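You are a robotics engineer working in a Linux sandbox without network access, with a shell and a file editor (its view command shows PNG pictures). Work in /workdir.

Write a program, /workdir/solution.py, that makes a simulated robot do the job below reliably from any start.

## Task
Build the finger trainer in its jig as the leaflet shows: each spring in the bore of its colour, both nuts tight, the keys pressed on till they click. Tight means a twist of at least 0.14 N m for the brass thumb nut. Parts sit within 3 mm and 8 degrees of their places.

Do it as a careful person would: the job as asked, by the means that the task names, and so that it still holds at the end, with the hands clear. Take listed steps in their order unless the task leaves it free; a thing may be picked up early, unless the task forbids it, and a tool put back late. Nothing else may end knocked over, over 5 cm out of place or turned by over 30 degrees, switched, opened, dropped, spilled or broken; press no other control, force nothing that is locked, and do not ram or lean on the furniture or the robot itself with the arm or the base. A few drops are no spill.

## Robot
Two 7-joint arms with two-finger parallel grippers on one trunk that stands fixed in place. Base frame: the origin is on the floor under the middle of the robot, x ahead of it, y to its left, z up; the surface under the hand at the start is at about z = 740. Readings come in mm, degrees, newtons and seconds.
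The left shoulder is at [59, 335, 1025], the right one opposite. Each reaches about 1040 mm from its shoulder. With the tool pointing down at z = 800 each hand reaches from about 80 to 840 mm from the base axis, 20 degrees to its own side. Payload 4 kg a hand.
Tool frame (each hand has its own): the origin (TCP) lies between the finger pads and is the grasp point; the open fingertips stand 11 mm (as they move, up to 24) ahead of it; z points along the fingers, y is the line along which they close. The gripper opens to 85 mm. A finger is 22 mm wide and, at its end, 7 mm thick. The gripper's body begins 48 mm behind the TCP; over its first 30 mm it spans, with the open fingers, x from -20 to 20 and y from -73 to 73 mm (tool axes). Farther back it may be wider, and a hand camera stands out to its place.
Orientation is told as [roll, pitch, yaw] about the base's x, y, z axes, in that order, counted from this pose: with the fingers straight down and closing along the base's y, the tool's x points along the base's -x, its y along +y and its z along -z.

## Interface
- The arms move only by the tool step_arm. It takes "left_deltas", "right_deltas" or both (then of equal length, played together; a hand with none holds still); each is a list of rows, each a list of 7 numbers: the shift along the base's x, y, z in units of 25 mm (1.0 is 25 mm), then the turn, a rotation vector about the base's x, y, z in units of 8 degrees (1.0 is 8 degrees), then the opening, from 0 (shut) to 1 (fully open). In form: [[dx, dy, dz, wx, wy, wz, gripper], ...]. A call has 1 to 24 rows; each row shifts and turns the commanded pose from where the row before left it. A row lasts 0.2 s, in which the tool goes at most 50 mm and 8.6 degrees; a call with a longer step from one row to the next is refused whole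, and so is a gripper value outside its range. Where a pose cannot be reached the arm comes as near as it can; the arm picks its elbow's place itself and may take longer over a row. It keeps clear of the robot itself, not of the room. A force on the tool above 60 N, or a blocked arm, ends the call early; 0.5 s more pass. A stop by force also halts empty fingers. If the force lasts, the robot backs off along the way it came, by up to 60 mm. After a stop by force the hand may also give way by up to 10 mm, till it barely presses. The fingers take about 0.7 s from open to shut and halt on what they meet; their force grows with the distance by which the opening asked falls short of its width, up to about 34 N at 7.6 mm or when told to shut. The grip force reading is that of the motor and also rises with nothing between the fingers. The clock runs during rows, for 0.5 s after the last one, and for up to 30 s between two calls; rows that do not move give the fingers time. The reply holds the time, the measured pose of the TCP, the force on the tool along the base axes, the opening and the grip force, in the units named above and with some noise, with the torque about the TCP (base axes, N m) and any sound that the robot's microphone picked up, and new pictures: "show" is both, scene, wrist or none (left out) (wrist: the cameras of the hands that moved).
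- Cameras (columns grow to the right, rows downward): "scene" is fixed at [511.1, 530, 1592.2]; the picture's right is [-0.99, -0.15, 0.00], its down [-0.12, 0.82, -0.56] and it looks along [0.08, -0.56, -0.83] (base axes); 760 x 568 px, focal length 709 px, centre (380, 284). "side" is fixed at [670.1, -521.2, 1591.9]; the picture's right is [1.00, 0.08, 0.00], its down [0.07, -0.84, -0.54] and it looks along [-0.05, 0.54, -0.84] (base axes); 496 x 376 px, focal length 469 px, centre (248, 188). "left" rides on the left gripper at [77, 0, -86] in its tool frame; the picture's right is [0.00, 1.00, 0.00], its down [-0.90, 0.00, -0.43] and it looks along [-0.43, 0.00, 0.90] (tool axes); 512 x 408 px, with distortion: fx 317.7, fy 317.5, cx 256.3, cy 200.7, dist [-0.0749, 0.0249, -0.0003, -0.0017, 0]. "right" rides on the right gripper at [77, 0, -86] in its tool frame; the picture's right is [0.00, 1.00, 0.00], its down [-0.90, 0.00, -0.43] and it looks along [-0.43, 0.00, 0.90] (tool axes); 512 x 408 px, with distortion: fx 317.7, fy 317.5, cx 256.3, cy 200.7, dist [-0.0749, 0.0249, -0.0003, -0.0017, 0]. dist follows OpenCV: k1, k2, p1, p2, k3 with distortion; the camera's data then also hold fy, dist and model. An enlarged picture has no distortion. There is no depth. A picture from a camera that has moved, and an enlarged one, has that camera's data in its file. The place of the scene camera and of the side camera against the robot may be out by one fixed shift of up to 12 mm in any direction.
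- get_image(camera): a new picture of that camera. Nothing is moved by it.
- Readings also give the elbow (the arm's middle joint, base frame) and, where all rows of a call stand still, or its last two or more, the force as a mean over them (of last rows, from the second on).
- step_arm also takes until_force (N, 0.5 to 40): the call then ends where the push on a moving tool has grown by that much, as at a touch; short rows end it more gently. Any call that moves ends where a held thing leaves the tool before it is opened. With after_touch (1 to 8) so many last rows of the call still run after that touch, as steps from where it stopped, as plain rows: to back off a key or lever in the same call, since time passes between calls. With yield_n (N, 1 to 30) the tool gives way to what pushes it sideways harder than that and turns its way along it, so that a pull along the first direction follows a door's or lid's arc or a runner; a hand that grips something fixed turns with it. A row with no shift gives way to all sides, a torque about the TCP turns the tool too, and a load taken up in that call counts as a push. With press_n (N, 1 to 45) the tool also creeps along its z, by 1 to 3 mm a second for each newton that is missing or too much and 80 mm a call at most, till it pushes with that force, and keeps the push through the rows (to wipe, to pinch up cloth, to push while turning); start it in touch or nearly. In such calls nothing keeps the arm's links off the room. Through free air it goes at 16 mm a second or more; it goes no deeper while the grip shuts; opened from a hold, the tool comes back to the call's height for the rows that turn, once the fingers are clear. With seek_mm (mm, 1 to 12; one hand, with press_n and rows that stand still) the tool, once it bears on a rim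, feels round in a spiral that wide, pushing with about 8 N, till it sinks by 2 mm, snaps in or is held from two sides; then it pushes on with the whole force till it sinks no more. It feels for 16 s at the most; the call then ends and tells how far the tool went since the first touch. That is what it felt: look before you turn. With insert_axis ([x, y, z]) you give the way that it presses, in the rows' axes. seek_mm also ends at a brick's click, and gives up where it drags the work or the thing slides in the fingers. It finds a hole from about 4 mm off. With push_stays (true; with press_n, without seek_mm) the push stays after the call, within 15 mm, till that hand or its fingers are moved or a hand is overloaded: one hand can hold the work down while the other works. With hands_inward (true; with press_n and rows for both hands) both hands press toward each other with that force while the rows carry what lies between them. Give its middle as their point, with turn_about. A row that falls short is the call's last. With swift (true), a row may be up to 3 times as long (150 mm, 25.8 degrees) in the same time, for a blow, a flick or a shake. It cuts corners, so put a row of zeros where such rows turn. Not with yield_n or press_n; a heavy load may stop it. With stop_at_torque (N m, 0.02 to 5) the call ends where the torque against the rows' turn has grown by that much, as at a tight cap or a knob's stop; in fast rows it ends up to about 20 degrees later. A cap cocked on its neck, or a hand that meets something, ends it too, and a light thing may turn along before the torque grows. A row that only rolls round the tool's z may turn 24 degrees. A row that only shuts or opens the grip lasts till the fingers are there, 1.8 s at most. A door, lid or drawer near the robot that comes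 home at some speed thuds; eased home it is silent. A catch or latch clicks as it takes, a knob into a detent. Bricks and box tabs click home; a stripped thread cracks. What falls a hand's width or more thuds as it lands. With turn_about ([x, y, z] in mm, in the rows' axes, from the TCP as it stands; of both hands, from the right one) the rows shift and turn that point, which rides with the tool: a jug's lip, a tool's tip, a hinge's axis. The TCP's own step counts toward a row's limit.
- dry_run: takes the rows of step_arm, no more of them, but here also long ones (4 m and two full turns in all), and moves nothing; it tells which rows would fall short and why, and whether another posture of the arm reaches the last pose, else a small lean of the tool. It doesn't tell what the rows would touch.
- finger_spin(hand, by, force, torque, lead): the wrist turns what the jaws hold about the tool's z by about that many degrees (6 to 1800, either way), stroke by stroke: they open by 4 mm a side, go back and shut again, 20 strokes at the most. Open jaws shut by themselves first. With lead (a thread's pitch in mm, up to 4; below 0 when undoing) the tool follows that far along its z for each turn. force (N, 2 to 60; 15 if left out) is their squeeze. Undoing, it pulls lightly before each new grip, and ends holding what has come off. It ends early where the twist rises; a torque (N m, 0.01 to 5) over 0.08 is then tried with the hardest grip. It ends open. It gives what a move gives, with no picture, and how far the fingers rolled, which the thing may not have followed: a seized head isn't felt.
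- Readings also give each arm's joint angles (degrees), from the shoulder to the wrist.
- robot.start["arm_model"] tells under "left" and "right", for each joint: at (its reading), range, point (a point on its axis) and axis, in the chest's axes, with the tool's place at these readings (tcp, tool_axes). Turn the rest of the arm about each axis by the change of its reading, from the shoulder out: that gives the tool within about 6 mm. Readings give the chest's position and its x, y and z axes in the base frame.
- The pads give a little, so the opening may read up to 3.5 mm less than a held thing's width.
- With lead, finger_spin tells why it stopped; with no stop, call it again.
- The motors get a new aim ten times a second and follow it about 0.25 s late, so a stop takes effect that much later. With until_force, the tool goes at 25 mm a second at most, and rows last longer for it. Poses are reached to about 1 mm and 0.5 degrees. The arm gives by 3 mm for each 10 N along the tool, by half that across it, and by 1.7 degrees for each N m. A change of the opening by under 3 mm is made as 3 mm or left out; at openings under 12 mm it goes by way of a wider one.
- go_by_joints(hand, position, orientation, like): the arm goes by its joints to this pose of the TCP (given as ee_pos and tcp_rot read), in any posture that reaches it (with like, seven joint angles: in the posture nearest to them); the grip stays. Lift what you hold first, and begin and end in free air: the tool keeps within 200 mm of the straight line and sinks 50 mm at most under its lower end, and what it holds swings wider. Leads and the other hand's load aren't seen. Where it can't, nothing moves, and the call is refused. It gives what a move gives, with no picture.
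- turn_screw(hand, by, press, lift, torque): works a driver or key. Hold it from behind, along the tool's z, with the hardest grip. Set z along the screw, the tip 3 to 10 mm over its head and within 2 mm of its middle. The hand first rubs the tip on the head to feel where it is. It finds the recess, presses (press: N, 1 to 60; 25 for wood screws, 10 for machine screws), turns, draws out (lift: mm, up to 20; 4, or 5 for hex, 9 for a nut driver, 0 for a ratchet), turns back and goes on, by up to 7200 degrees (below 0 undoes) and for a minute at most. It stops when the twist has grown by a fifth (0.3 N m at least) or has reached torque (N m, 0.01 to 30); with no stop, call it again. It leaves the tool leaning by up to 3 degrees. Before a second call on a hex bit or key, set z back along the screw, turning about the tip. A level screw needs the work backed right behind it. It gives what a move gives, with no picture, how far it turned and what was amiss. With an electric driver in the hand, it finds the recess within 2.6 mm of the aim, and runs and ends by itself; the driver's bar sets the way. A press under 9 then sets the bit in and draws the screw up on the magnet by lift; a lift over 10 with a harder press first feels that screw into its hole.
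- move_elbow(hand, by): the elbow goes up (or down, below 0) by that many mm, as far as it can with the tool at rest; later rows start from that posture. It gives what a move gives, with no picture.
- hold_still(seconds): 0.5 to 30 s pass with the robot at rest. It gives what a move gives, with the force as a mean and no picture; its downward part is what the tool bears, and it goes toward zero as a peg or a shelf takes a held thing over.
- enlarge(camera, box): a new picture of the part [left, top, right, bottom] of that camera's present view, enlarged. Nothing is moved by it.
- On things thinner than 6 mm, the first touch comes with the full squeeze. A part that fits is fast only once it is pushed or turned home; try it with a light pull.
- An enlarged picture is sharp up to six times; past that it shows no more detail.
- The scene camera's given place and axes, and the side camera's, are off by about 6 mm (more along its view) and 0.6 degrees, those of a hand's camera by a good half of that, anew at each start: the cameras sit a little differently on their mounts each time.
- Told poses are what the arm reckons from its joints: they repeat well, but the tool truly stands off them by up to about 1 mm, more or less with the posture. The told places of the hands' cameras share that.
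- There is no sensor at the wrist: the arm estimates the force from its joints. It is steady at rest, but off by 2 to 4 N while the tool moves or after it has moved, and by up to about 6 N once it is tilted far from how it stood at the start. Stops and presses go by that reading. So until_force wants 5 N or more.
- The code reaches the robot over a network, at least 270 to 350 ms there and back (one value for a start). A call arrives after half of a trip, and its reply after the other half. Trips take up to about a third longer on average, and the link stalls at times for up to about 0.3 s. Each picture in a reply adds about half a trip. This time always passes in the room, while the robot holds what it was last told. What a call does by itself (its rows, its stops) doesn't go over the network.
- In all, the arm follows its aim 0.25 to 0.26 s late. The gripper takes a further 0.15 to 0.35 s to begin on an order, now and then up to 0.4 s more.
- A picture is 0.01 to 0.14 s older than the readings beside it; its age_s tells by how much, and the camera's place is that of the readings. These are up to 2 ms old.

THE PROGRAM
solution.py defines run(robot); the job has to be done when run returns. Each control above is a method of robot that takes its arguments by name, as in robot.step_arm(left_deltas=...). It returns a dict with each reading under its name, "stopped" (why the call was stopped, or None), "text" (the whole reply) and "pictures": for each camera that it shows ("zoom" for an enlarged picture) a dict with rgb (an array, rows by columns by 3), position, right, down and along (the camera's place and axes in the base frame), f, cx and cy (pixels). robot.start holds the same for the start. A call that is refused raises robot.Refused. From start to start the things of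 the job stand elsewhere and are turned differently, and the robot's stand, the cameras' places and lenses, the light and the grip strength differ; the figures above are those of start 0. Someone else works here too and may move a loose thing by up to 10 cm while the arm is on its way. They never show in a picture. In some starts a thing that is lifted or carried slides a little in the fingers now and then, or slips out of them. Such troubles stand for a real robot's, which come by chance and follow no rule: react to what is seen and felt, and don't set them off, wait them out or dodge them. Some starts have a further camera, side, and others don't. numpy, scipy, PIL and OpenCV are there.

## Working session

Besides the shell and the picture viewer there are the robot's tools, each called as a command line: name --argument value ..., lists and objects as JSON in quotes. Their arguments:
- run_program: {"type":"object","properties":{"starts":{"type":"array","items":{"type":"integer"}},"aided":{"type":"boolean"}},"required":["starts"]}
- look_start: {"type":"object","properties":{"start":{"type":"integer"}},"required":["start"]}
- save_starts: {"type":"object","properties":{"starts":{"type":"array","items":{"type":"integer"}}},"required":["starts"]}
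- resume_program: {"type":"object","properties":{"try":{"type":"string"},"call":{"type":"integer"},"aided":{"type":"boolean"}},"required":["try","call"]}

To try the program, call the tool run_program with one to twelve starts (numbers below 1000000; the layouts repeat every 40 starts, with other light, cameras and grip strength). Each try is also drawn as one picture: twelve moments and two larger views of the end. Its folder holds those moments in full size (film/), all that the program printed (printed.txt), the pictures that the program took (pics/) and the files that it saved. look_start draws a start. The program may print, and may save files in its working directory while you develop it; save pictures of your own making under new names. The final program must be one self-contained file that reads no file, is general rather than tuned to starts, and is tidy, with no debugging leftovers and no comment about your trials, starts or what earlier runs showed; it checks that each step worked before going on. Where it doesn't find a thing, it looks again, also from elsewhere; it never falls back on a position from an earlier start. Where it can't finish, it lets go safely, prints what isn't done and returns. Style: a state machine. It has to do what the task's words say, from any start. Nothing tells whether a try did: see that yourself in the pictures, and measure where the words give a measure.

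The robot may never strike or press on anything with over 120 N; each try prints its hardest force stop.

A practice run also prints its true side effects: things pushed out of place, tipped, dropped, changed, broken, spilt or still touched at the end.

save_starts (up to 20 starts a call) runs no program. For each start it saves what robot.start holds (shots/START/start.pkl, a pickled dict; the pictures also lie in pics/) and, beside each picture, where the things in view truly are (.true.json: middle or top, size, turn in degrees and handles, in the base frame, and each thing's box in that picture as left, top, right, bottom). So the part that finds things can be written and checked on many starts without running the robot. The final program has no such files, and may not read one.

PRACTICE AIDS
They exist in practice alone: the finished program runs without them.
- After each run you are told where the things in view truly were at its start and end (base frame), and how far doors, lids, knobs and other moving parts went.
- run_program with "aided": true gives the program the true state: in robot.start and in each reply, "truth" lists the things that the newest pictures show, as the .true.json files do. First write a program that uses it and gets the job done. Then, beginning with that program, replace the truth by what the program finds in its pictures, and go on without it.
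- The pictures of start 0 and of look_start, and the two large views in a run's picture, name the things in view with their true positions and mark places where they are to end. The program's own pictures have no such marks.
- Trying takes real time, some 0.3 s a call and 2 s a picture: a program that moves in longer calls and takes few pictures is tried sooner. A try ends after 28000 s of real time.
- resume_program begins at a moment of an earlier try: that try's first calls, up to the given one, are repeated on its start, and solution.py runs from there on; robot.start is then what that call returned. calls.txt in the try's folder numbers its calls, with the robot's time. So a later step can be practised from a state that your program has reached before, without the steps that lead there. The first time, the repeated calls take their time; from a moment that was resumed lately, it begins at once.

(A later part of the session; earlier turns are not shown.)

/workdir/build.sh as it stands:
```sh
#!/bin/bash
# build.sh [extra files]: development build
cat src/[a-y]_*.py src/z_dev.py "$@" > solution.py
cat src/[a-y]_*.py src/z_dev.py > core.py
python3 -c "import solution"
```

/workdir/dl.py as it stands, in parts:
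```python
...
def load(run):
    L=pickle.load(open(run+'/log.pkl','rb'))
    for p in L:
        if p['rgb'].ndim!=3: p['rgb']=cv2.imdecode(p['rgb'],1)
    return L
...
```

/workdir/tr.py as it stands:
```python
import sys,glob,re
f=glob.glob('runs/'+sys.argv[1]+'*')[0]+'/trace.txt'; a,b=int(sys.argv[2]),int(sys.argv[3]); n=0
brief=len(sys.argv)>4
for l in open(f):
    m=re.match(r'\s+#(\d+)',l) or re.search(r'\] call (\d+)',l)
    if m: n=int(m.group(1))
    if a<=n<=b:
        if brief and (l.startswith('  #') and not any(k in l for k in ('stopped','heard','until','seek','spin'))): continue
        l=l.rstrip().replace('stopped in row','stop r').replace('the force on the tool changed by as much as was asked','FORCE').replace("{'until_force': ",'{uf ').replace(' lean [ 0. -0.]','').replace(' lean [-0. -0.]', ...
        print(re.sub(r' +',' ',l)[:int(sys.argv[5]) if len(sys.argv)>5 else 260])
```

```bash
cd /workdir; python3 tr.py 022_start3 586 660 brief 250 | grep -v "^FIND\|^SEARCH" | grep -v "^ TRUTH" | head -40; grep -A40 "call 586" runs/022_start3/trace.txt | grep TRUTH | head -3;  python3 tr.py 022_start4 245 280 brief 250 | grep -v "^FIND\|^SEARCH"; python3 tr.py 022_start7 108 142 brief 250 | grep -v "^FIND\|^SEARCH"; echo "CHAOS=(9,10,11,14,15,16,17); P=0.55; LAST=99; SALT=0" > x_par.py; ./build.sh x_chaos.py x_par.py
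```

```text
SURVEY [put a plunger on the yellow spring] call 587 t=902
 #592 907.3 l 8x [ -0.1 116.1 -31.7] -> [615.3, 462.2, 890.6] [-0.5, 38.3, 89.2] F[-1.6, -1.2, -2] w18.1 stop r 8 (left hand): the arm was blocked the left forearm leant on something, up to 24 N | stops so far: 1
 fit91 pic247 any_pose lead [619.38 365.85 744.17] [([620.7, 365.8, 763.3], 97), ([620.7, 365.8, 763.3], 97), ([620.7, 365.8, 763.2], 97)]
 plan [600.27 361.79 765.82] yaw -168.9 lean [55.8 11. ] tilt 97 rest 97 w 7.6 21.6 crowd 0.0 left [-168.88 0. 0. ] flip None stretch 580 cpu 2.0
PICK [put a plunger on the yellow spring] call 596 t=913
 fit92 pic251 outline [601.31 363.26 765.56] yaw -168.8 lean [55.8 11.1] q0.89
 #599 921.6 l 8x [ 0.3 -0.4 -32.1] {uf 8} -> [633.6, 369.4, 789.4] [0.1, -0.1, -168.9] F[-2.4, 1, -1.9] w21.9 stop r 8 (left hand): FORCE stops so far: 1
SURVEY [put a plunger on the yellow spring] call 603 t=929
 #608 935.0 l 8x [ -0.1 116.2 -31.8] -> [612.7, 463.4, 888.5] [0, 37.9, 90] F[-0.8, -0.6, -1.2] w21.9 stop r 8 (left hand): the arm was blocked the left forearm leant on something, up to 221 N | stops so far: 2
 fit93 pic255 any_pose lead [619.7 364.39 744.17] [([621.2, 364.7, 762.8], 97), ([621.2, 364.7, 762.8], 97), ([620.1, 364.6, 763.1], 97)]
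 plan [600.73 360.78 765.39] yaw -169.1 lean [55.8 10.7] tilt 97 rest 97 w 14.7 28.7 crowd 0.0 left [-169.11 -8. -0. ] flip None stretch 518 cpu 2.7
PICK [put a plunger on the yellow spring] call 612 t=942
 fit94 pic259 outline [601.44 362.21 765.53] yaw -168.9 lean [55.8 11. ] q0.86
 #615 949.6 l 8x [ 0.6 1.3 -32.1] {uf 8} -> [613.3, 364, 783.1] [0.2, 7.9, -168.9] F[0.8, 1.1, 1.1] w28.9 stops so far: 2
LOST [put a plunger on the yellow spring] call 617 t=957
SURVEY [put a plunger on the yellow spring] call 622 t=965
 fit95 pic264 any_pose lead [778.07 406.26 740.17] [([780.6, 405.5, 746.9], 97), ([780.6, 405.5, 746.9], 97), ([780.6, 405.5, 746.9], 97)]
 plan [795.57 420.04 749.48] yaw 44.2 lean [-40.8 -39.6] tilt 97 rest 97 w 7.6 21.6 crowd 0.0 left [-135.84 -8. 0. ] flip None stretch 684 cpu 3.1
PICK [put a plunger on the yellow spring] call 631 t=980
 fit96 pic268 outline [795.3 420.55 749.48] yaw 44.1 lean [-40.8 -39.6] q0.49
 #634 989.1 l 8x [ 0.4 -0.7 -31.8] {uf 8} -> [769.4, 395.3, 767.9] [0, 7.9, -135.6] F[-0.7, 3.3, -1.1] w21.9 stops so far: 2
SURVEY [put a plunger on the yellow spring] call 639 t=999
 fit97 pic272 any_pose lead [793.31 395.63 740.17] [([796.1, 394.6, 747.1], 97), ([796.1, 394.6, 747], 97), ([796.2, 394.6, 747], 97)]
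 plan [814. 405.3 749.67] yaw 31.0 lean [-48.8 -29.3] tilt 97 rest 97 w 7.6 21.6 crowd 0.0 left [30.99 8. 0. ] flip None stretch 691 cpu 2.6
PICK [put a plunger on the yellow spring] call 648 t=1011
 fit98 pic276 outline [812.99 405.46 749.41] yaw 31.0 lean [-48.7 -29.3] q0.97
 #651 1018.6 l 8x [ 0.2 1.5 -32.2] {uf 8} -> [783.3, 388, 767.1] [0.1, -8.1, 31] F[-0.5, 0.4, -1.1] w21.9 stops so far: 2
SET_DOWN [put a plunger on the yellow spring] call 653 t=1021
 #657 1033.4 l 4x [ 0.1 0. -9.1] {uf 6} -> [549.5, 223.6, 768.8] [0, -8.1, -90.2] F[-0.2, 1.8, 1.8] w7.3 stop r 4 (left hand): FORCE stops so far: 2
SURVEY [put in the red spring] call 246 t=398
 fit44 pic96 any_pose lead [739.03 354.77 756.01] [([740.1, 353.4, 762.3], 90), ([740.1, 353.4, 762.3], 90), ([740.1, 353.4, 762.2], 90)]
 plan [748.27 371.65 762.25] yaw 65.8 lean [-23.5 -52.3] tilt 90 rest 90 w 12.7 26.7 crowd 0.0 left [65.84 -8. 0. ] flip None stretch 703 cpu 2.9
 TRUTH [([741, 352, 763], -24, 90)]
PICK [put in the red spring] call 255 t=411
 fit45 pic100 outline [748.84 372.09 762.14] yaw -114.2 lean [-23.5 -52.2] q0.78
 #258 418.4 l 8x [ 0.3 0.2 -32.2] {uf 8} -> [740.5, 345.5, 789.6] [-0.5, 8.1, 65.9] F[-1.8, 1.7, 7.5] w26.8
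 TRUTH [([741, 352, 763], -24, 90)]
SURVEY [put in the red spring] call 262 t=424
 fit46 pic104 any_pose lead [739.18 354.81 756.01] [([740, 353.4, 762.5], 90), ([740, 353.4, 762.5], 90), ([740, 353.4, 762.5], 90)]
 plan [731.8 335.16 762.48] yaw 65.8 lean [23.5 52.3] tilt 90 rest 90 w 12.7 26.7 crowd 0.0 left [-114.22 -8. 0. ] flip None stretch 672 cpu 3.1
 TRUTH [([741, 352, 763], -24, 90)]
PICK [put in the red spring] call 271 t=436
 fit47 pic108 outline [732.06 333.99 762.56] yaw 66.0 lean [23.3 52.3] q0.57
 #275 447.4 l 8x [ 0.1 0.3 -31.7] {uf 8} -> [744.8, 359.9, 783.4] [0.1, 8, -114.2] F[0, 1.9, 0.1] w26.4
 TRUTH [([741, 352, 794], -24, 90)]
SET_DOWN [put in the red spring] call 277 t=450
 #280 456.6 l 4x [-0.1 -0.1 -9. ] {uf 6} -> [610.7, 338.8, 766.9] [0.1, 7.9, -90.2] F[-1.5, 1.5, 1.7] w12.8 stop r 4 (left hand): FORCE
SURVEY [put in the green spring] call 111 t=177
 fit29 pic45 any_pose lead [608.61 61.41 740.23] [([608.2, 60.1, 746.4], 90), ([608.2, 60.1, 746.4], 90), ([608.2, 60.1, 746.4], 90)]
 plan [607.84 40.14 746.44] yaw 89.0 lean [ 1. 57.3] tilt 90 rest 0 w 12.7 26.7 crowd 0.1 left [ 89. -60. -0.] flip None stretch 564 cpu 2.5
 TRUTH [([608, 59, 747], 179, 90)]
PICK [put in the green spring] call 120 t=189
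 fit30 pic49 outline [607.64 39.7 746.25] yaw 89.1 lean [ 0.9 57.3] q0.63
 #123 195.5 l 8x [ -0.8 -0.2 -31.9] {uf 8} -> [609.4, 80.1, 785.3] [-0.5, 59.4, 88.7] F[-1.3, -0.8, -0.4] w26.5 stop r 6 (left hand): FORCE
 TRUTH [([608, 59, 747], 179, 90)]
SURVEY [put in the green spring] call 127 t=201
 fit31 pic53 any_pose lead [608.34 61.51 740.23] [([608.3, 60.1, 746.5], 90), ([608.3, 60.1, 746.5], 90), ([608.3, 60.1, 746.5], 90)]
 plan [608.62 80.12 746.46] yaw -91.0 lean [ -1. -57.3] tilt 90 rest 0 w 12.7 26.7 crowd 0.0 right [-90.95 -60. -0. ] flip None stretch 566 cpu 3.0
 TRUTH [([608, 59, 747], 179, 90)]
PICK [put in the green spring] call 136 t=213
 fit32 pic57 outline [610.01 79.4 746.52] yaw -93.1 lean [ -3.1 -57.2] q0.65
 #140 222.9 r 8x [ -0.2 -1.3 -32.5] {uf 8} -> [607.7, 37, 762.3] [-0.2, 59.9, -93.2] F[-1.8, -1, 0.6] w26.5
 TRUTH [([607, 59, 779], 178, 90)]
SET_DOWN [put in the green spring] call 142 t=226
```

run_program --starts '[9,10,13,19,20,23]' --aided true

```text
start 9: the program ran to its end; ended at 2074 s after 972 calls; force stops 0; side effects: none; picture: runs/023_start9/film.png
truly, at the start (base frame, mm): black trainer frame middle [783.0, 171.0, 775.0], turned -105.0 degrees; silver guide plate middle [819.0, -23.0, 755.0], turned -105.0 degrees; yellow spring middle [596.0, 140.0, 776.0], turned -127.0 degrees; white plunger middle [614.0, 252.0, 765.0], turned -127.0 degrees; red spring middle [657.0, 220.0, 776.0], turned -127.0 degrees; white plunger middle [584.0, 212.0, 765.0], turned -127.0 degrees; green spring middle [566.0, 100.0, 776.0], turned -127.0 degrees; white plunger middle [553.0, 172.0, 765.0], turned -127.0 degrees; blue spring middle [627.0, 180.0, 776.0], turned -127.0 degrees; white plunger middle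 [523.0, 132.0, 765.0], turned -127.0 degrees; teal finger key middle [561.0, -168.0, 747.0], turned -54.0 degrees; teal finger key middle [649.0, -201.0, 747.0], turned -118.0 degrees; teal finger key middle [757.0, -181.0, 747.0], turned -113.0 degrees; teal finger key middle [615.0, -115.0, 747.0], turned -58.0 degrees; brass thumb nut middle [641.0, -313.0, 752.0], turned -55.0 degrees; brass thumb nut middle [687.0, -340.0, 752.0], turned -75.0 degrees
truly, at the end (base frame, mm): black trainer frame middle [700.0, 0.0, 785.0], turned -90.0 degrees; silver guide plate middle [701.0, 1.0, 806.0], turned -90.0 degrees; yellow spring middle [701.0, 34.0, 778.0], turned -129.0 degrees; white plunger middle [701.0, 12.0, 807.0], turned -117.0 degrees; red spring middle [701.0, 11.0, 778.0], turned -126.0 degrees; white plunger middle [701.0, -10.0, 807.0], turned -127.0 degrees; green spring middle [701.0, -11.0, 778.0], turned -127.0 degrees; white plunger middle [701.0, 34.0, 807.0], turned -131.0 degrees; white plunger middle [701.0, -33.0, 807.0], turned -127.0 degrees; teal finger key middle [560.0, -165.0, 747.0], turned -55.0 degrees; teal finger key middle [626.0, 125.0, 749.0], turned 77.0 degrees; teal finger key middle [701.0, 34.0, 827.0], turned -115.0 degrees; teal finger key middle [610.0, 1.0, 747.0], turned 69.0 degrees; brass thumb nut middle [700.0, 66.0, 821.0], turned -175.0 degrees; brass thumb nut middle [701.0, -66.0, 821.0], turned -98.0 degrees; spring rack middle [590.0, 176.0, 754.0], turned -127.0 degrees
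Stopped: too many tries to aim. Not done: press on the key over the red spring; press on the key over the green spring; press on the key over the blue spring
0:FIND>FIND@22 6:FIND>FIND@147 8:FIND>FIND@193 8:FIND>FIND@204 8:FIND>FIND@208 8:FIND>FIND@211 8:SURVEY>FIND@224 8:SURVEY>FIND@233 8:FIND>FIND@235 [drop10] 10:AIM>LOST@289 10:PICK>FIND@303 10:FIND>FIND@305 10:SURVEY>FIND@314 10:(90>90) 10:(90>0) [drop14] 14:AIM>LOST@456 [drop15] 15:AIM>LOST@507 15:SURVEY>FIND@519 15:SURVEY>FIND@528 15:FIND>FIND@543 15:(180>180) 15:(180>180) 15:(180>180) 15:INSERT>AIM@637 15:INSERT>SET_DOWN@646 15:(180>180) 15:(180>180) 15:(180>180) 15:(180>180) 15:(180>180) 15:INSERT>AIM@783 15:INSERT>AIM@792 15:INSERT>SET_DOWN@801 15:(180>180) 15:SET_DOWN>LOST@826 15:(180>180) 15:INSERT>AIM@874 15:INSERT>AIM@883 15:INSERT>SET_DOWN@895 15:INSERT>AIM@927 15:INSERT>AIM@936 15:INSERT>SET_DOWN@945 | sim 2074s real 3471s calls 972

start 10: the program ran to its end; ended at 765 s after 485 calls; force stops 0; side effects: none; picture: runs/023_start10/film.png
truly, at the start (base frame, mm): black trainer frame middle [848.0, 148.0, 775.0], turned -89.0 degrees; silver guide plate middle [835.0, -63.0, 755.0], turned -100.0 degrees; yellow spring middle [593.0, 242.0, 776.0], turned -91.0 degrees; white plunger middle [542.0, 343.0, 765.0], turned -91.0 degrees; red spring middle [596.0, 342.0, 776.0], turned -91.0 degrees; white plunger middle [540.0, 293.0, 765.0], turned -91.0 degrees; green spring middle [592.0, 192.0, 776.0], turned -91.0 degrees; white plunger middle [539.0, 243.0, 765.0], turned -91.0 degrees; blue spring middle [594.0, 292.0, 776.0], turned -91.0 degrees; white plunger middle [538.0, 193.0, 765.0], turned -91.0 degrees; teal finger key middle [559.0, -130.0, 747.0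], turned -129.0 degrees; teal finger key middle [671.0, -224.0, 747.0], turned -104.0 degrees; teal finger key middle [731.0, -136.0, 747.0], turned -119.0 degrees; teal finger key middle [770.0, -198.0, 747.0], turned -96.0 degrees; brass thumb nut middle [594.0, -267.0, 752.0], turned -76.0 degrees; brass thumb nut middle [613.0, -310.0, 752.0], turned -61.0 degrees
truly, at the end (base frame, mm): black trainer frame middle [700.0, 1.0, 785.0], turned -90.0 degrees; silver guide plate middle [758.0, -57.0, 743.0], turned -95.0 degrees; yellow spring middle [700.0, 33.0, 778.0], turned -93.0 degrees; white plunger middle [701.0, 33.0, 807.0], turned -96.0 degrees; red spring middle [700.0, 11.0, 778.0], turned -90.0 degrees; white plunger middle [701.0, 11.0, 807.0], turned -103.0 degrees; green spring middle [701.0, -10.0, 778.0], turned -91.0 degrees; white plunger middle [701.0, -10.0, 807.0], turned -90.0 degrees; blue spring middle [701.0, -32.0, 778.0], turned -91.0 degrees; white plunger middle [701.0, -32.0, 807.0], turned -61.0 degrees; teal finger key middle [559.0, -130.0, 747.0], turned -129.0 degrees; teal finger key middle [671.0, -224.0, 747.0], turned -104.0 degrees; teal finger key middle [731.0, -136.0, 747.0], turned -119.0 degrees; teal finger key middle [770.0, -198.0, 747.0], turned -96.0 degrees; brass thumb nut middle [594.0, -267.0, 752.0], turned -76.0 degrees; brass thumb nut middle [613.0, -310.0, 752.0], turned -61.0 degrees
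Stopped: no plate is to be seen that can be taken. Not done: put on the guide plate; put on the nut at the square end; put on the nut at the round end; tighten the nut at the square end; tighten the nut at the round end; press on the key over the yellow spring; press on the key over the red spring; press on the key over the green spring; press on the key over the blue spring
5:FIND>FIND@117 5:AIM>LOST@126 5:FIND>FIND@132 5:SURVEY>FIND@141 5:(97>97) 5:(97>0) 6:SURVEY>FIND@218 6:SURVEY>FIND@227 6:FIND>FIND@229 6:FIND>FIND@231 [drop9] 9:AIM>LOST@316 9:SURVEY>FIND@330 9:FIND>FIND@332 9:SURVEY>FIND@341 9:FIND>FIND@344 9:FIND>FIND@348 9:SURVEY>FIND@362 9:SURVEY>FIND@378 9:FIND>FIND@380 9:FIND>FIND@383 9:FIND>FIND@386 9:FIND>FIND@388 9:FIND>FIND@391 9:FIND>FIND@393 9:FIND>FIND@395 9:SURVEY>FIND@410 9:FIND>FIND@412 9:SURVEY>FIND@421 9:FIND>FIND@429 9:FIND>FIND@436 9:SURVEY>FIND@445 9:SURVEY>FIND@456 9:FIND>FIND@459 9:FIND>FIND@462 9:FIND>FIND@465 9:FIND>FIND@467 9:FIND>FIND@469 9:FIND>FIND@484 | sim 764s real 920s calls 485

start 13: the program ran to its end; ended at 1533 s after 760 calls; force stops 0; side effects: none; picture: runs/023_start13/film.png
truly, at the start (base frame, mm): black trainer frame middle [812.0, 63.0, 775.0], turned -96.0 degrees; silver guide plate middle [812.0, -116.0, 755.0], turned -86.0 degrees; yellow spring middle [618.0, 116.0, 776.0], turned -92.0 degrees; white plunger middle [568.0, 218.0, 765.0], turned -92.0 degrees; red spring middle [622.0, 216.0, 776.0], turned -92.0 degrees; white plunger middle [566.0, 168.0, 765.0], turned -92.0 degrees; green spring middle [616.0, 66.0, 776.0], turned -92.0 degrees; white plunger middle [564.0, 119.0, 765.0], turned -92.0 degrees; blue spring middle [620.0, 166.0, 776.0], turned -92.0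 degrees; white plunger middle [562.0, 69.0, 765.0], turned -92.0 degrees; teal finger key middle [592.0, -71.0, 747.0], turned -63.0 degrees; teal finger key middle [622.0, -163.0, 747.0], turned -74.0 degrees; teal finger key middle [712.0, -169.0, 747.0], turned -105.0 degrees; teal finger key middle [697.0, -221.0, 747.0], turned -92.0 degrees; brass thumb nut middle [626.0, -322.0, 752.0], turned -101.0 degrees; brass thumb nut middle [611.0, -228.0, 752.0], turned -67.0 degrees
truly, at the end (base frame, mm): black trainer frame middle [699.0, -1.0, 785.0], turned -90.0 degrees; silver guide plate middle [699.0, 0.0, 806.0], turned -90.0 degrees; yellow spring middle [699.0, 33.0, 778.0], turned -93.0 degrees; white plunger middle [699.0, 33.0, 807.0], turned -93.0 degrees; red spring middle [699.0, 11.0, 778.0], turned -93.0 degrees; white plunger middle [699.0, 11.0, 807.0], turned -93.0 degrees; green spring middle [700.0, -11.0, 778.0], turned -93.0 degrees; white plunger middle [699.0, -11.0, 807.0], turned -93.0 degrees; blue spring middle [700.0, -34.0, 778.0], turned -106.0 degrees; white plunger middle [700.0, -33.0, 807.0], turned -93.0 degrees; teal finger key middle [580.0, -61.0, 749.0], turned 0.0 degrees; teal finger key middle [622.0, -163.0, 747.0], turned -74.0 degrees; teal finger key middle [712.0, -169.0, 747.0], turned -105.0 degrees; teal finger key middle [697.0, -221.0, 747.0], turned -92.0 degrees; brass thumb nut middle [700.0, -67.0, 821.0], turned 4.0 degrees; brass thumb nut middle [699.0, 65.0, 821.0], turned 137.0 degrees
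Stopped: too many tries to pick. Not done: press on the key over the yellow spring; press on the key over the red spring; press on the key over the green spring; press on the key over the blue spring
[drop10] 10:AIM>LOST@218 10:(90>90) 10:(90>0) [drop11] 11:AIM>LOST@308 11:(90>90) 11:(90>0) [drop14] 14:AIM>LOST@428 14:(90>90) 14:(90>90) 14:(90>90) 14:(90>90) 14:(90>90) 14:(90>90) 14:(90>90) 14:(90>90) 14:(90>90) 14:(90>90) 14:(90>90) 14:(90>90) 14:(90>90) 14:(90>90) 14:(90>90) | sim 1533s real 2321s calls 760

start 19: the program ran to its end; ended at 1286 s after 611 calls; force stops 0; side effects: none; picture: runs/023_start19/film.png
truly, at the start (base frame, mm): black trainer frame middle [812.0, 76.0, 775.0], turned -97.0 degrees; silver guide plate middle [828.0, -158.0, 755.0], turned -96.0 degrees; yellow spring middle [632.0, 275.0, 776.0], turned -67.0 degrees; white plunger middle [543.0, 346.0, 765.0], turned -67.0 degrees; red spring middle [593.0, 367.0, 776.0], turned -67.0 degrees; white plunger middle [563.0, 299.0, 765.0], turned -67.0 degrees; green spring middle [652.0, 229.0, 776.0], turned -67.0 degrees; white plunger middle [583.0, 253.0, 765.0], turned -67.0 degrees; blue spring middle [613.0, 321.0, 776.0], turned -67.0 degrees; white plunger middle [602.0, 207.0, 765.0], turned -67.0 degrees; teal finger key middle [574.0, -88.0, 747.0], turned -64.0 degrees; teal finger key middle [631.0, -278.0, 747.0], turned -63.0 degrees; teal finger key middle [706.0, -174.0, 747.0], turned -127.0 degrees; teal finger key middle [614.0, -126.0, 747.0], turned -65.0 degrees; brass thumb nut middle [788.0, -313.0, 752.0], turned -68.0 degrees; brass thumb nut middle [706.0, -308.0, 752.0], turned -67.0 degrees
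truly, at the end (base frame, mm): black trainer frame middle [699.0, -1.0, 785.0], turned -90.0 degrees; silver guide plate middle [700.0, 0.0, 806.0], turned -90.0 degrees; yellow spring middle [699.0, 33.0, 778.0], turned -68.0 degrees; red spring middle [700.0, 11.0, 778.0], turned -68.0 degrees; white plunger middle [700.0, 11.0, 807.0], turned -68.0 degrees; green spring middle [699.0, -11.0, 778.0], turned -68.0 degrees; white plunger middle [700.0, -11.0, 807.0], turned -69.0 degrees; blue spring middle [699.0, -33.0, 778.0], turned -68.0 degrees; white plunger middle [700.0, -33.0, 807.0], turned -68.0 degrees; teal finger key middle [700.0, 11.0, 827.0], turned -80.0 degrees; teal finger key middle [700.0, -33.0, 827.0], turned -100.0 degrees; teal finger key middle [700.0, -11.0, 827.0], turned -132.0 degrees; teal finger key middle [699.0, 33.0, 827.0], turned -64.0 degrees; brass thumb nut middle [700.0, -67.0, 821.0], turned -54.0 degrees; brass thumb nut middle [699.0, 65.0, 821.0], turned -86.0 degrees; spring rack middle [597.0, 287.0, 754.0], turned -67.0 degrees
The finger trainer is built.
[drop15] 15:AIM>LOST@339 15:(90>90) 15:(90>90) 15:(90>90) 15:(90>90) 15:(90>90) 15:(90>90) 15:(90>0) [drop17] 17:AIM>LOST@573 | sim 1286s real 2163s calls 611

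start 20: the program ran to its end; ended at 420 s after 259 calls; force stops 0; side effects: none; picture: runs/023_start20/film.png
truly, at the start (base frame, mm): black trainer frame middle [763.0, 144.0, 775.0], turned -98.0 degrees; silver guide plate middle [809.0, -29.0, 755.0], turned -71.0 degrees; yellow spring middle [636.0, 257.0, 776.0], turned -66.0 degrees; white plunger middle [546.0, 326.0, 765.0], turned -66.0 degrees; red spring middle [595.0, 348.0, 776.0], turned -66.0 degrees; white plunger middle [566.0, 281.0, 765.0], turned -66.0 degrees; green spring middle [656.0, 211.0, 776.0], turned -66.0 degrees; white plunger middle [587.0, 235.0, 765.0], turned -66.0 degrees; blue spring middle [616.0, 303.0, 776.0], turned -66.0 degrees; white plunger middle [607.0, 189.0, 765.0], turned -66.0 degrees; teal finger key middle [604.0, -202.0, 747.0], turned -65.0 degrees; teal finger key middle [592.0, -133.0, 747.0], turned -113.0 degrees; teal finger key middle [711.0, -136.0, 747.0], turned -91.0 degrees; teal finger key middle [787.0, -184.0, 747.0], turned -117.0 degrees; brass thumb nut middle [639.0, -287.0, 752.0], turned -106.0 degrees; brass thumb nut middle [599.0, -256.0, 752.0], turned -119.0 degrees
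truly, at the end (base frame, mm): black trainer frame middle [701.0, 0.0, 785.0], turned -90.0 degrees; silver guide plate middle [819.0, 54.0, 743.0], turned -53.0 degrees; yellow spring middle [700.0, 33.0, 778.0], turned -66.0 degrees; white plunger middle [700.0, 33.0, 807.0], turned -66.0 degrees; red spring middle [701.0, 11.0, 778.0], turned -67.0 degrees; white plunger middle [701.0, 10.0, 807.0], turned -67.0 degrees; green spring middle [701.0, -11.0, 778.0], turned -66.0 degrees; white plunger middle [701.0, -12.0, 807.0], turned -66.0 degrees; blue spring middle [701.0, -33.0, 778.0], turned -66.0 degrees; white plunger middle [701.0, -33.0, 807.0], turned -66.0 degrees; teal finger key middle [604.0, -202.0, 747.0], turned -65.0 degrees; teal finger key middle [592.0, -133.0, 747.0], turned -113.0 degrees; teal finger key middle [711.0, -136.0, 747.0], turned -91.0 degrees; teal finger key middle [787.0, -184.0, 747.0], turned -117.0 degrees; brass thumb nut middle [639.0, -287.0, 752.0], turned -106.0 degrees; brass thumb nut middle [599.0, -256.0, 752.0], turned -119.0 degrees
Stopped: no plate is to be seen that can be taken. Not done: put on the guide plate; put on the nut at the square end; put on the nut at the round end; tighten the nut at the square end; tighten the nut at the round end; press on the key over the yellow spring; press on the key over the red spring; press on the key over the green spring; press on the key over the blue spring
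5:FIND>FIND@114 [drop9] 9:AIM>LOST@199 9:FIND>FIND@204 9:FIND>FIND@206 9:FIND>FIND@210 9:FIND>FIND@219 9:FIND>FIND@230 9:FIND>FIND@234 9:FIND>FIND@254 | sim 420s real 518s calls 259

start 23: the program ran to its end; ended at 1490 s after 715 calls; force stops 0; side effects: none; picture: runs/023_start23/film.png
truly, at the start (base frame, mm): black trainer frame middle [804.0, 155.0, 775.0], turned -80.0 degrees; silver guide plate middle [795.0, -116.0, 755.0], turned -87.0 degrees; yellow spring middle [697.0, 256.0, 776.0], turned -55.0 degrees; white plunger middle [595.0, 307.0, 765.0], turned -55.0 degrees; red spring middle [639.0, 338.0, 776.0], turned -55.0 degrees; white plunger middle [624.0, 266.0, 765.0], turned -55.0 degrees; green spring middle [725.0, 215.0, 776.0], turned -55.0 degrees; white plunger middle [652.0, 225.0, 765.0], turned -55.0 degrees; blue spring middle [668.0, 297.0, 776.0], turned -55.0 degrees; white plunger middle [681.0, 184.0, 765.0], turned -55.0 degrees; teal finger key middle [595.0, -143.0, 747.0], turned -111.0 degrees; teal finger key middle [547.0, -133.0, 747.0], turned -58.0 degrees; teal finger key middle [662.0, -203.0, 747.0], turned -57.0 degrees; teal finger key middle [717.0, -193.0, 747.0], turned -63.0 degrees; brass thumb nut middle [596.0, -290.0, 752.0], turned -61.0 degrees; brass thumb nut middle [731.0, -332.0, 752.0], turned -107.0 degrees
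truly, at the end (base frame, mm): black trainer frame middle [700.0, -1.0, 785.0], turned -91.0 degrees; silver guide plate middle [700.0, -1.0, 806.0], turned -91.0 degrees; white plunger middle [700.0, 11.0, 807.0], turned -55.0 degrees; white plunger middle [700.0, -33.0, 807.0], turned -55.0 degrees; blue spring middle [700.0, -34.0, 778.0], turned -55.0 degrees; white plunger middle [700.0, -12.0, 807.0], turned -55.0 degrees; teal finger key middle [488.0, 332.0, 749.0], turned 119.0 degrees; teal finger key middle [609.0, 60.0, 749.0], turned 0.0 degrees; teal finger key middle [662.0, -203.0, 747.0], turned -57.0 degrees; teal finger key middle [701.0, 33.0, 827.0], turned -62.0 degrees; brass thumb nut middle [701.0, 65.0, 821.0], turned -86.0 degrees; brass thumb nut middle [699.0, -67.0, 821.0], turned -83.0 degrees; spring rack middle [660.0, 261.0, 754.0], turned -55.0 degrees; plate rest middle [797.0, -117.0, 746.0], turned -89.0 degrees
Stopped: too many tries to pick. Not done: press on the key over the red spring; press on the key over the green spring; press on the key over the blue spring
5:FIND>FIND@114 [drop9] 9:AIM>LOST@198 9:(9>0) 11:PICK>FIND@272 [drop14] 14:AIM>LOST@334 [drop15] 15:AIM>LOST@383 15:(90>90) 15:(90>90) 15:(90>90) 15:(90>90) 15:(90>90) 15:(90>90) 15:(90>90) 15:(90>90) 15:(90>90) 15:(90>90) 15:(90>90) 15:(90>90) 15:(90>90) 15:(90>90) 15:(90>90) | sim 1490s real 2282s calls 715
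```

```bash
cd /workdir; grep -l "leant\|blocked" runs/*/trace.txt; grep -h "leant\|blocked" runs/02*/trace.txt | cut -c1-330; ls runs/022_start3 runs/022_start3/film; grep -n "^59[0-3]\|^60[6-9]" runs/022_start3/calls.txt | cut -c1-200; python3 - <<'E'
import pickle
s=pickle.load(open('shots/3/start.pkl','rb')); print(s['arm_model']['left']); print(s['left_elbow'],s['chest position'])
E
```

```text
runs/016_start0/trace.txt
runs/022_start3/trace.txt
runs/022_start4/trace.txt
  #592 907.3 l  8x [ -0.1 116.1 -31.7]  -> [615.3, 462.2, 890.6] [-0.5, 38.3, 89.2] F[-1.6, -1.2, -2.0] w18.1 stopped in row 8 (left hand): the arm was blocked the left forearm leant on something, up to 24 N | stops so far: 1
  #595 913.1 l  9x [-100.5 -224.8   79.4]  -> [514.3, 237.1, 969.5] [0.1, 17.9, 90.0] F[-0.7, 1.8, -0.8] w18.1  the left forearm leant on something, up to 21 N | stops so far: 1
  #608 935.0 l  8x [ -0.1 116.2 -31.8]  -> [612.7, 463.4, 888.5] [0.0, 37.9, 90.0] F[-0.8, -0.6, -1.2] w21.9 stopped in row 8 (left hand): the arm was blocked the left forearm leant on something, up to 221 N | stops so far: 2
  #611 941.6 l  10x [ -98.4 -228.1   81.5]  -> [514.1, 236.1, 970.5] [0.0, 18.0, 90.1] F[0.0, 1.7, -0.9] w21.9  the left forearm leant on something, up to 23 N | stops so far: 2
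  #627 972.0 l  8x [-54.   74.4 -31.9]  -> [686.6, 461.9, 884.4] [-0.3, 38.2, 89.5] F[-1.9, 1.1, -1.7] w24.8  the left forearm leant on something, up to 21 N | stops so far: 2
  #630 980.1 l  11x [-172.3 -228.    86. ]  -> [513.8, 232.2, 970.4] [-0.2, 18.1, 89.6] F[-1.5, 0.1, -2.3] w24.8  the left forearm leant on something, up to 38 N | stops so far: 2
  #466 737.6 l  8x [-13.2 106.7 -32.1]  -> [685.4, 463.6, 883.0] [-0.1, 37.9, 89.2] F[-0.4, 2.3, -1.2] w17.6  the left forearm leant on something, up to 29 N
  #469 743.7 l  8x [ 12.2 -81.5 -54.8]  -> [695.8, 389.5, 825.4] [-0.1, 18.1, 94.6] F[0.4, 2.4, -1.8] w24.4  the left forearm leant on something, up to 25 N
  #485 764.5 l  8x [-13.2 106.6 -32.1]  -> [685.8, 462.8, 883.1] [-0.5, 38.2, 89.2] F[-1.5, 3.4, -2.1] w18.0  the left forearm leant on something, up to 80 N
  #488 771.2 l  8x [ 11.5 -80.9 -55. ]  -> [696.5, 382.4, 826.3] [0.3, 18.3, 97.0] F[-0.3, 1.8, -0.6] w24.0  the left forearm leant on something, up to 108 N
runs/022_start3:
calls.txt
extra.pkl
film
film.png
log.pkl
pics
printed.txt
solution.py
trace.txt

runs/022_start3/film:
00_0s.png
01_37s.png
02_87s.png
03_126s.png
04_176s.png
05_248s.png
06_398s.png
07_549s.png
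08_683s.png
09_803s.png
10_992s.png
11_1114s.png
590:590 904.4 s get_image
591:591 904.9 s enlarge
592:592 907.3 s step_arm
593:593 907.6 s get_image
606:606 932.1 s get_image
607:607 932.6 s enlarge
608:608 935.0 s step_arm
609:609 935.8 s get_image
{'at': [-19.97, 29.81, -57.08, 79.76, 24.82, 83.52, 143.74], 'range': [[-175.0, 175.0], [-126.0, 126.0], [-175.0, 175.0], [2.0, 145.0], [-175.0, 175.0], [-117.0, 117.0], [-175.0, 175.0]], 'point': [[60.0, 330.0, -128.4], [58.2, 335.1, 0.0], [154.3, 376.8, 182.5], [249.4, 407.6, 367.7], [413.2, 280.3, 347.1], [498.0, 217.9, 335.3], [498.1, 217.6, 167.9]], 'axis': [[0.0, 0.0, -1.0], [-0.3414, 0.9399, 0.0], [0.4672, 0.1697, 0.8677], [0.499, 0.7595, -0.4173], [0.8013, -0.5877, -0.1116], [0.5914, 0.8064, -0.0001], [0.001, -0.0009, -1.0]], 'slides': [False, False, False, False, False, False, False], 'tcp': [498.2, 217.5, 25.8], 'tool_axes': [[-1.0, -0.0001, -0.001], [-0.0001, 1.0, -0.0009], [0.001, -0.0009, -1.0]]}
[250.0, 408.0, 1393.0] [0.1, -0.1, 1024.8]
```

View /workdir/runs/022_start3/film.png

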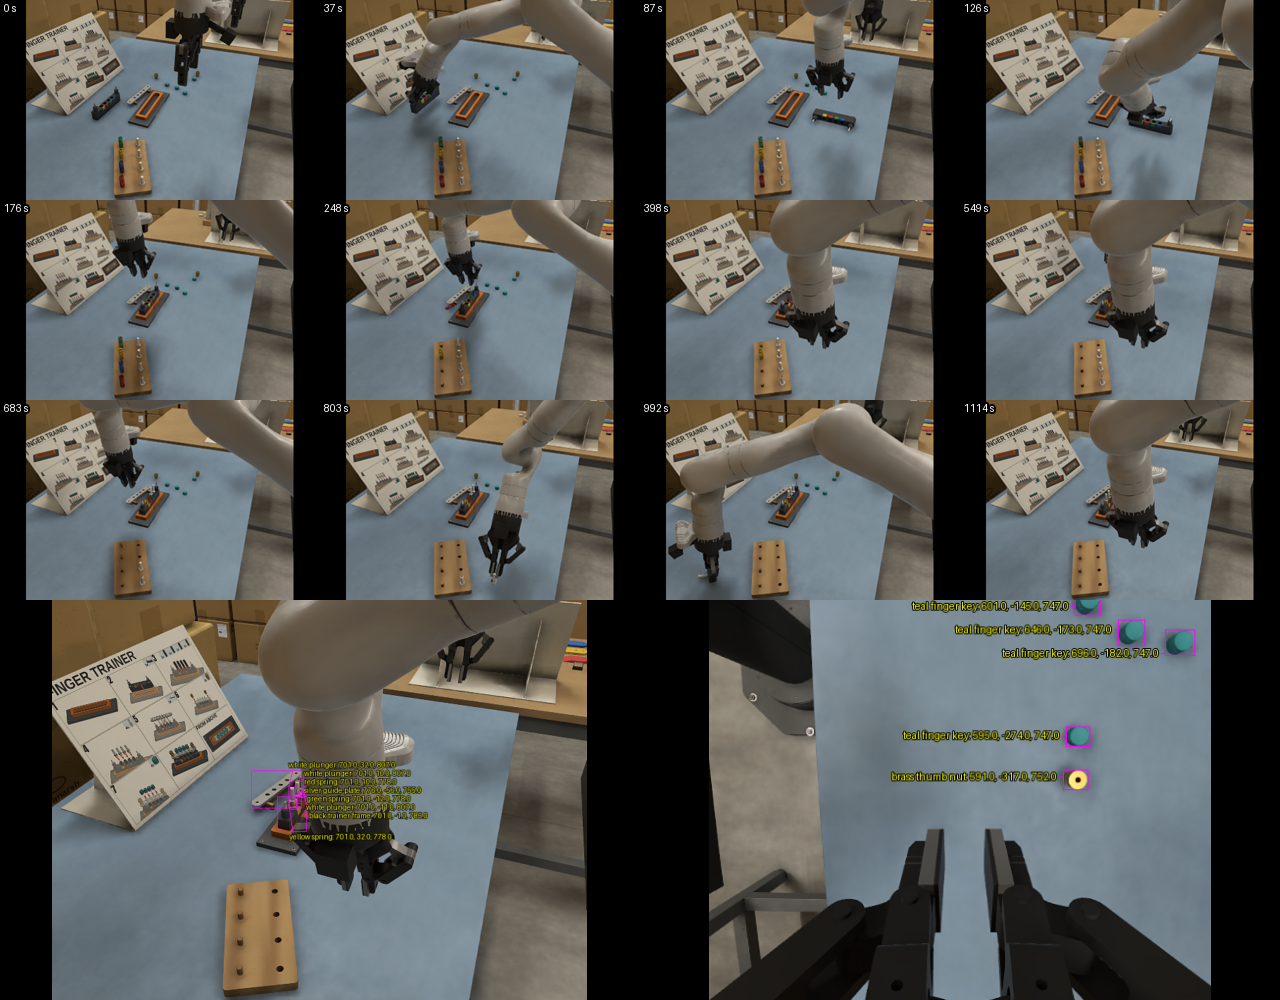

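```bash
cd /workdir; ls shots/3/pics shots/4/pics; python3 - <<'E'
import glob,cv2,numpy as np,pickle
ims=[]
for i in range(40):
    s=pickle.load(open(f'shots/{i}/start.pkl','rb'))
    if 'side' in s['pictures'] and len(ims)<6: ims.append(s['pictures']['side']['rgb'][:,:,::-1]); print(i,s['pictures']['side']['position'],s['pictures']['scene']['position'])
cv2.imwrite('view/a.png',np.vstack([np.hstack(ims[:3]),np.hstack(ims[3:])]))
P=np.array([pickle.load(open(f'shots/{i}/start.pkl','rb'))['pictures']['scene']['position'] for i in range(40)]); print(P.min(0),P.max(0))
E
grep -n "leant\|blocked" runs/016_start0/trace.txt | cut -c1-300
```

```text
shots/3/pics:
000_left.json
000_left.png
000_left.true.json
000_right.json
000_right.png
000_right.true.json
000_scene.json
000_scene.png
000_scene.true.json
000_side.json
000_side.png
000_side.true.json

shots/4/pics:
000_left.json
000_left.png
000_left.true.json
000_right.json
000_right.png
000_right.true.json
000_scene.json
000_scene.png
000_scene.true.json
000_side.json
000_side.png
000_side.true.json
0 [ 670.1 -521.2 1591.9] [ 511.1  530.  1592.2]
1 [ 444.9 -542.3 1579.4] [1052.1 -399.9 1579.5]
2 [ 304.   633.1 1395.3] [1104.6  522.6 1394.2]
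3 [ 327.7 -692.8 1356. ] [ 360.4  762.8 1356.3]
4 [1139.4 -536.6 1532.3] [ 526.6 -710.1 1531.1]
5 [1127.6 -358.9 1516.8] [ 435.1 -693.  1328.7]
[ 237.4 -953.9 1318.6] [1156.3  762.8 1785.4]
288:  #388 993.4 r  2x [-0.5 -0.2 -4. ]  -> [700.0, 4.5, 836.2] [1.5, 17.8, -90.1] F[-0.7, -3.1, 3.4] w18.8 stopped in row 2 (right hand): the arm was blocked (hand on something outside) stops so far: 1
```

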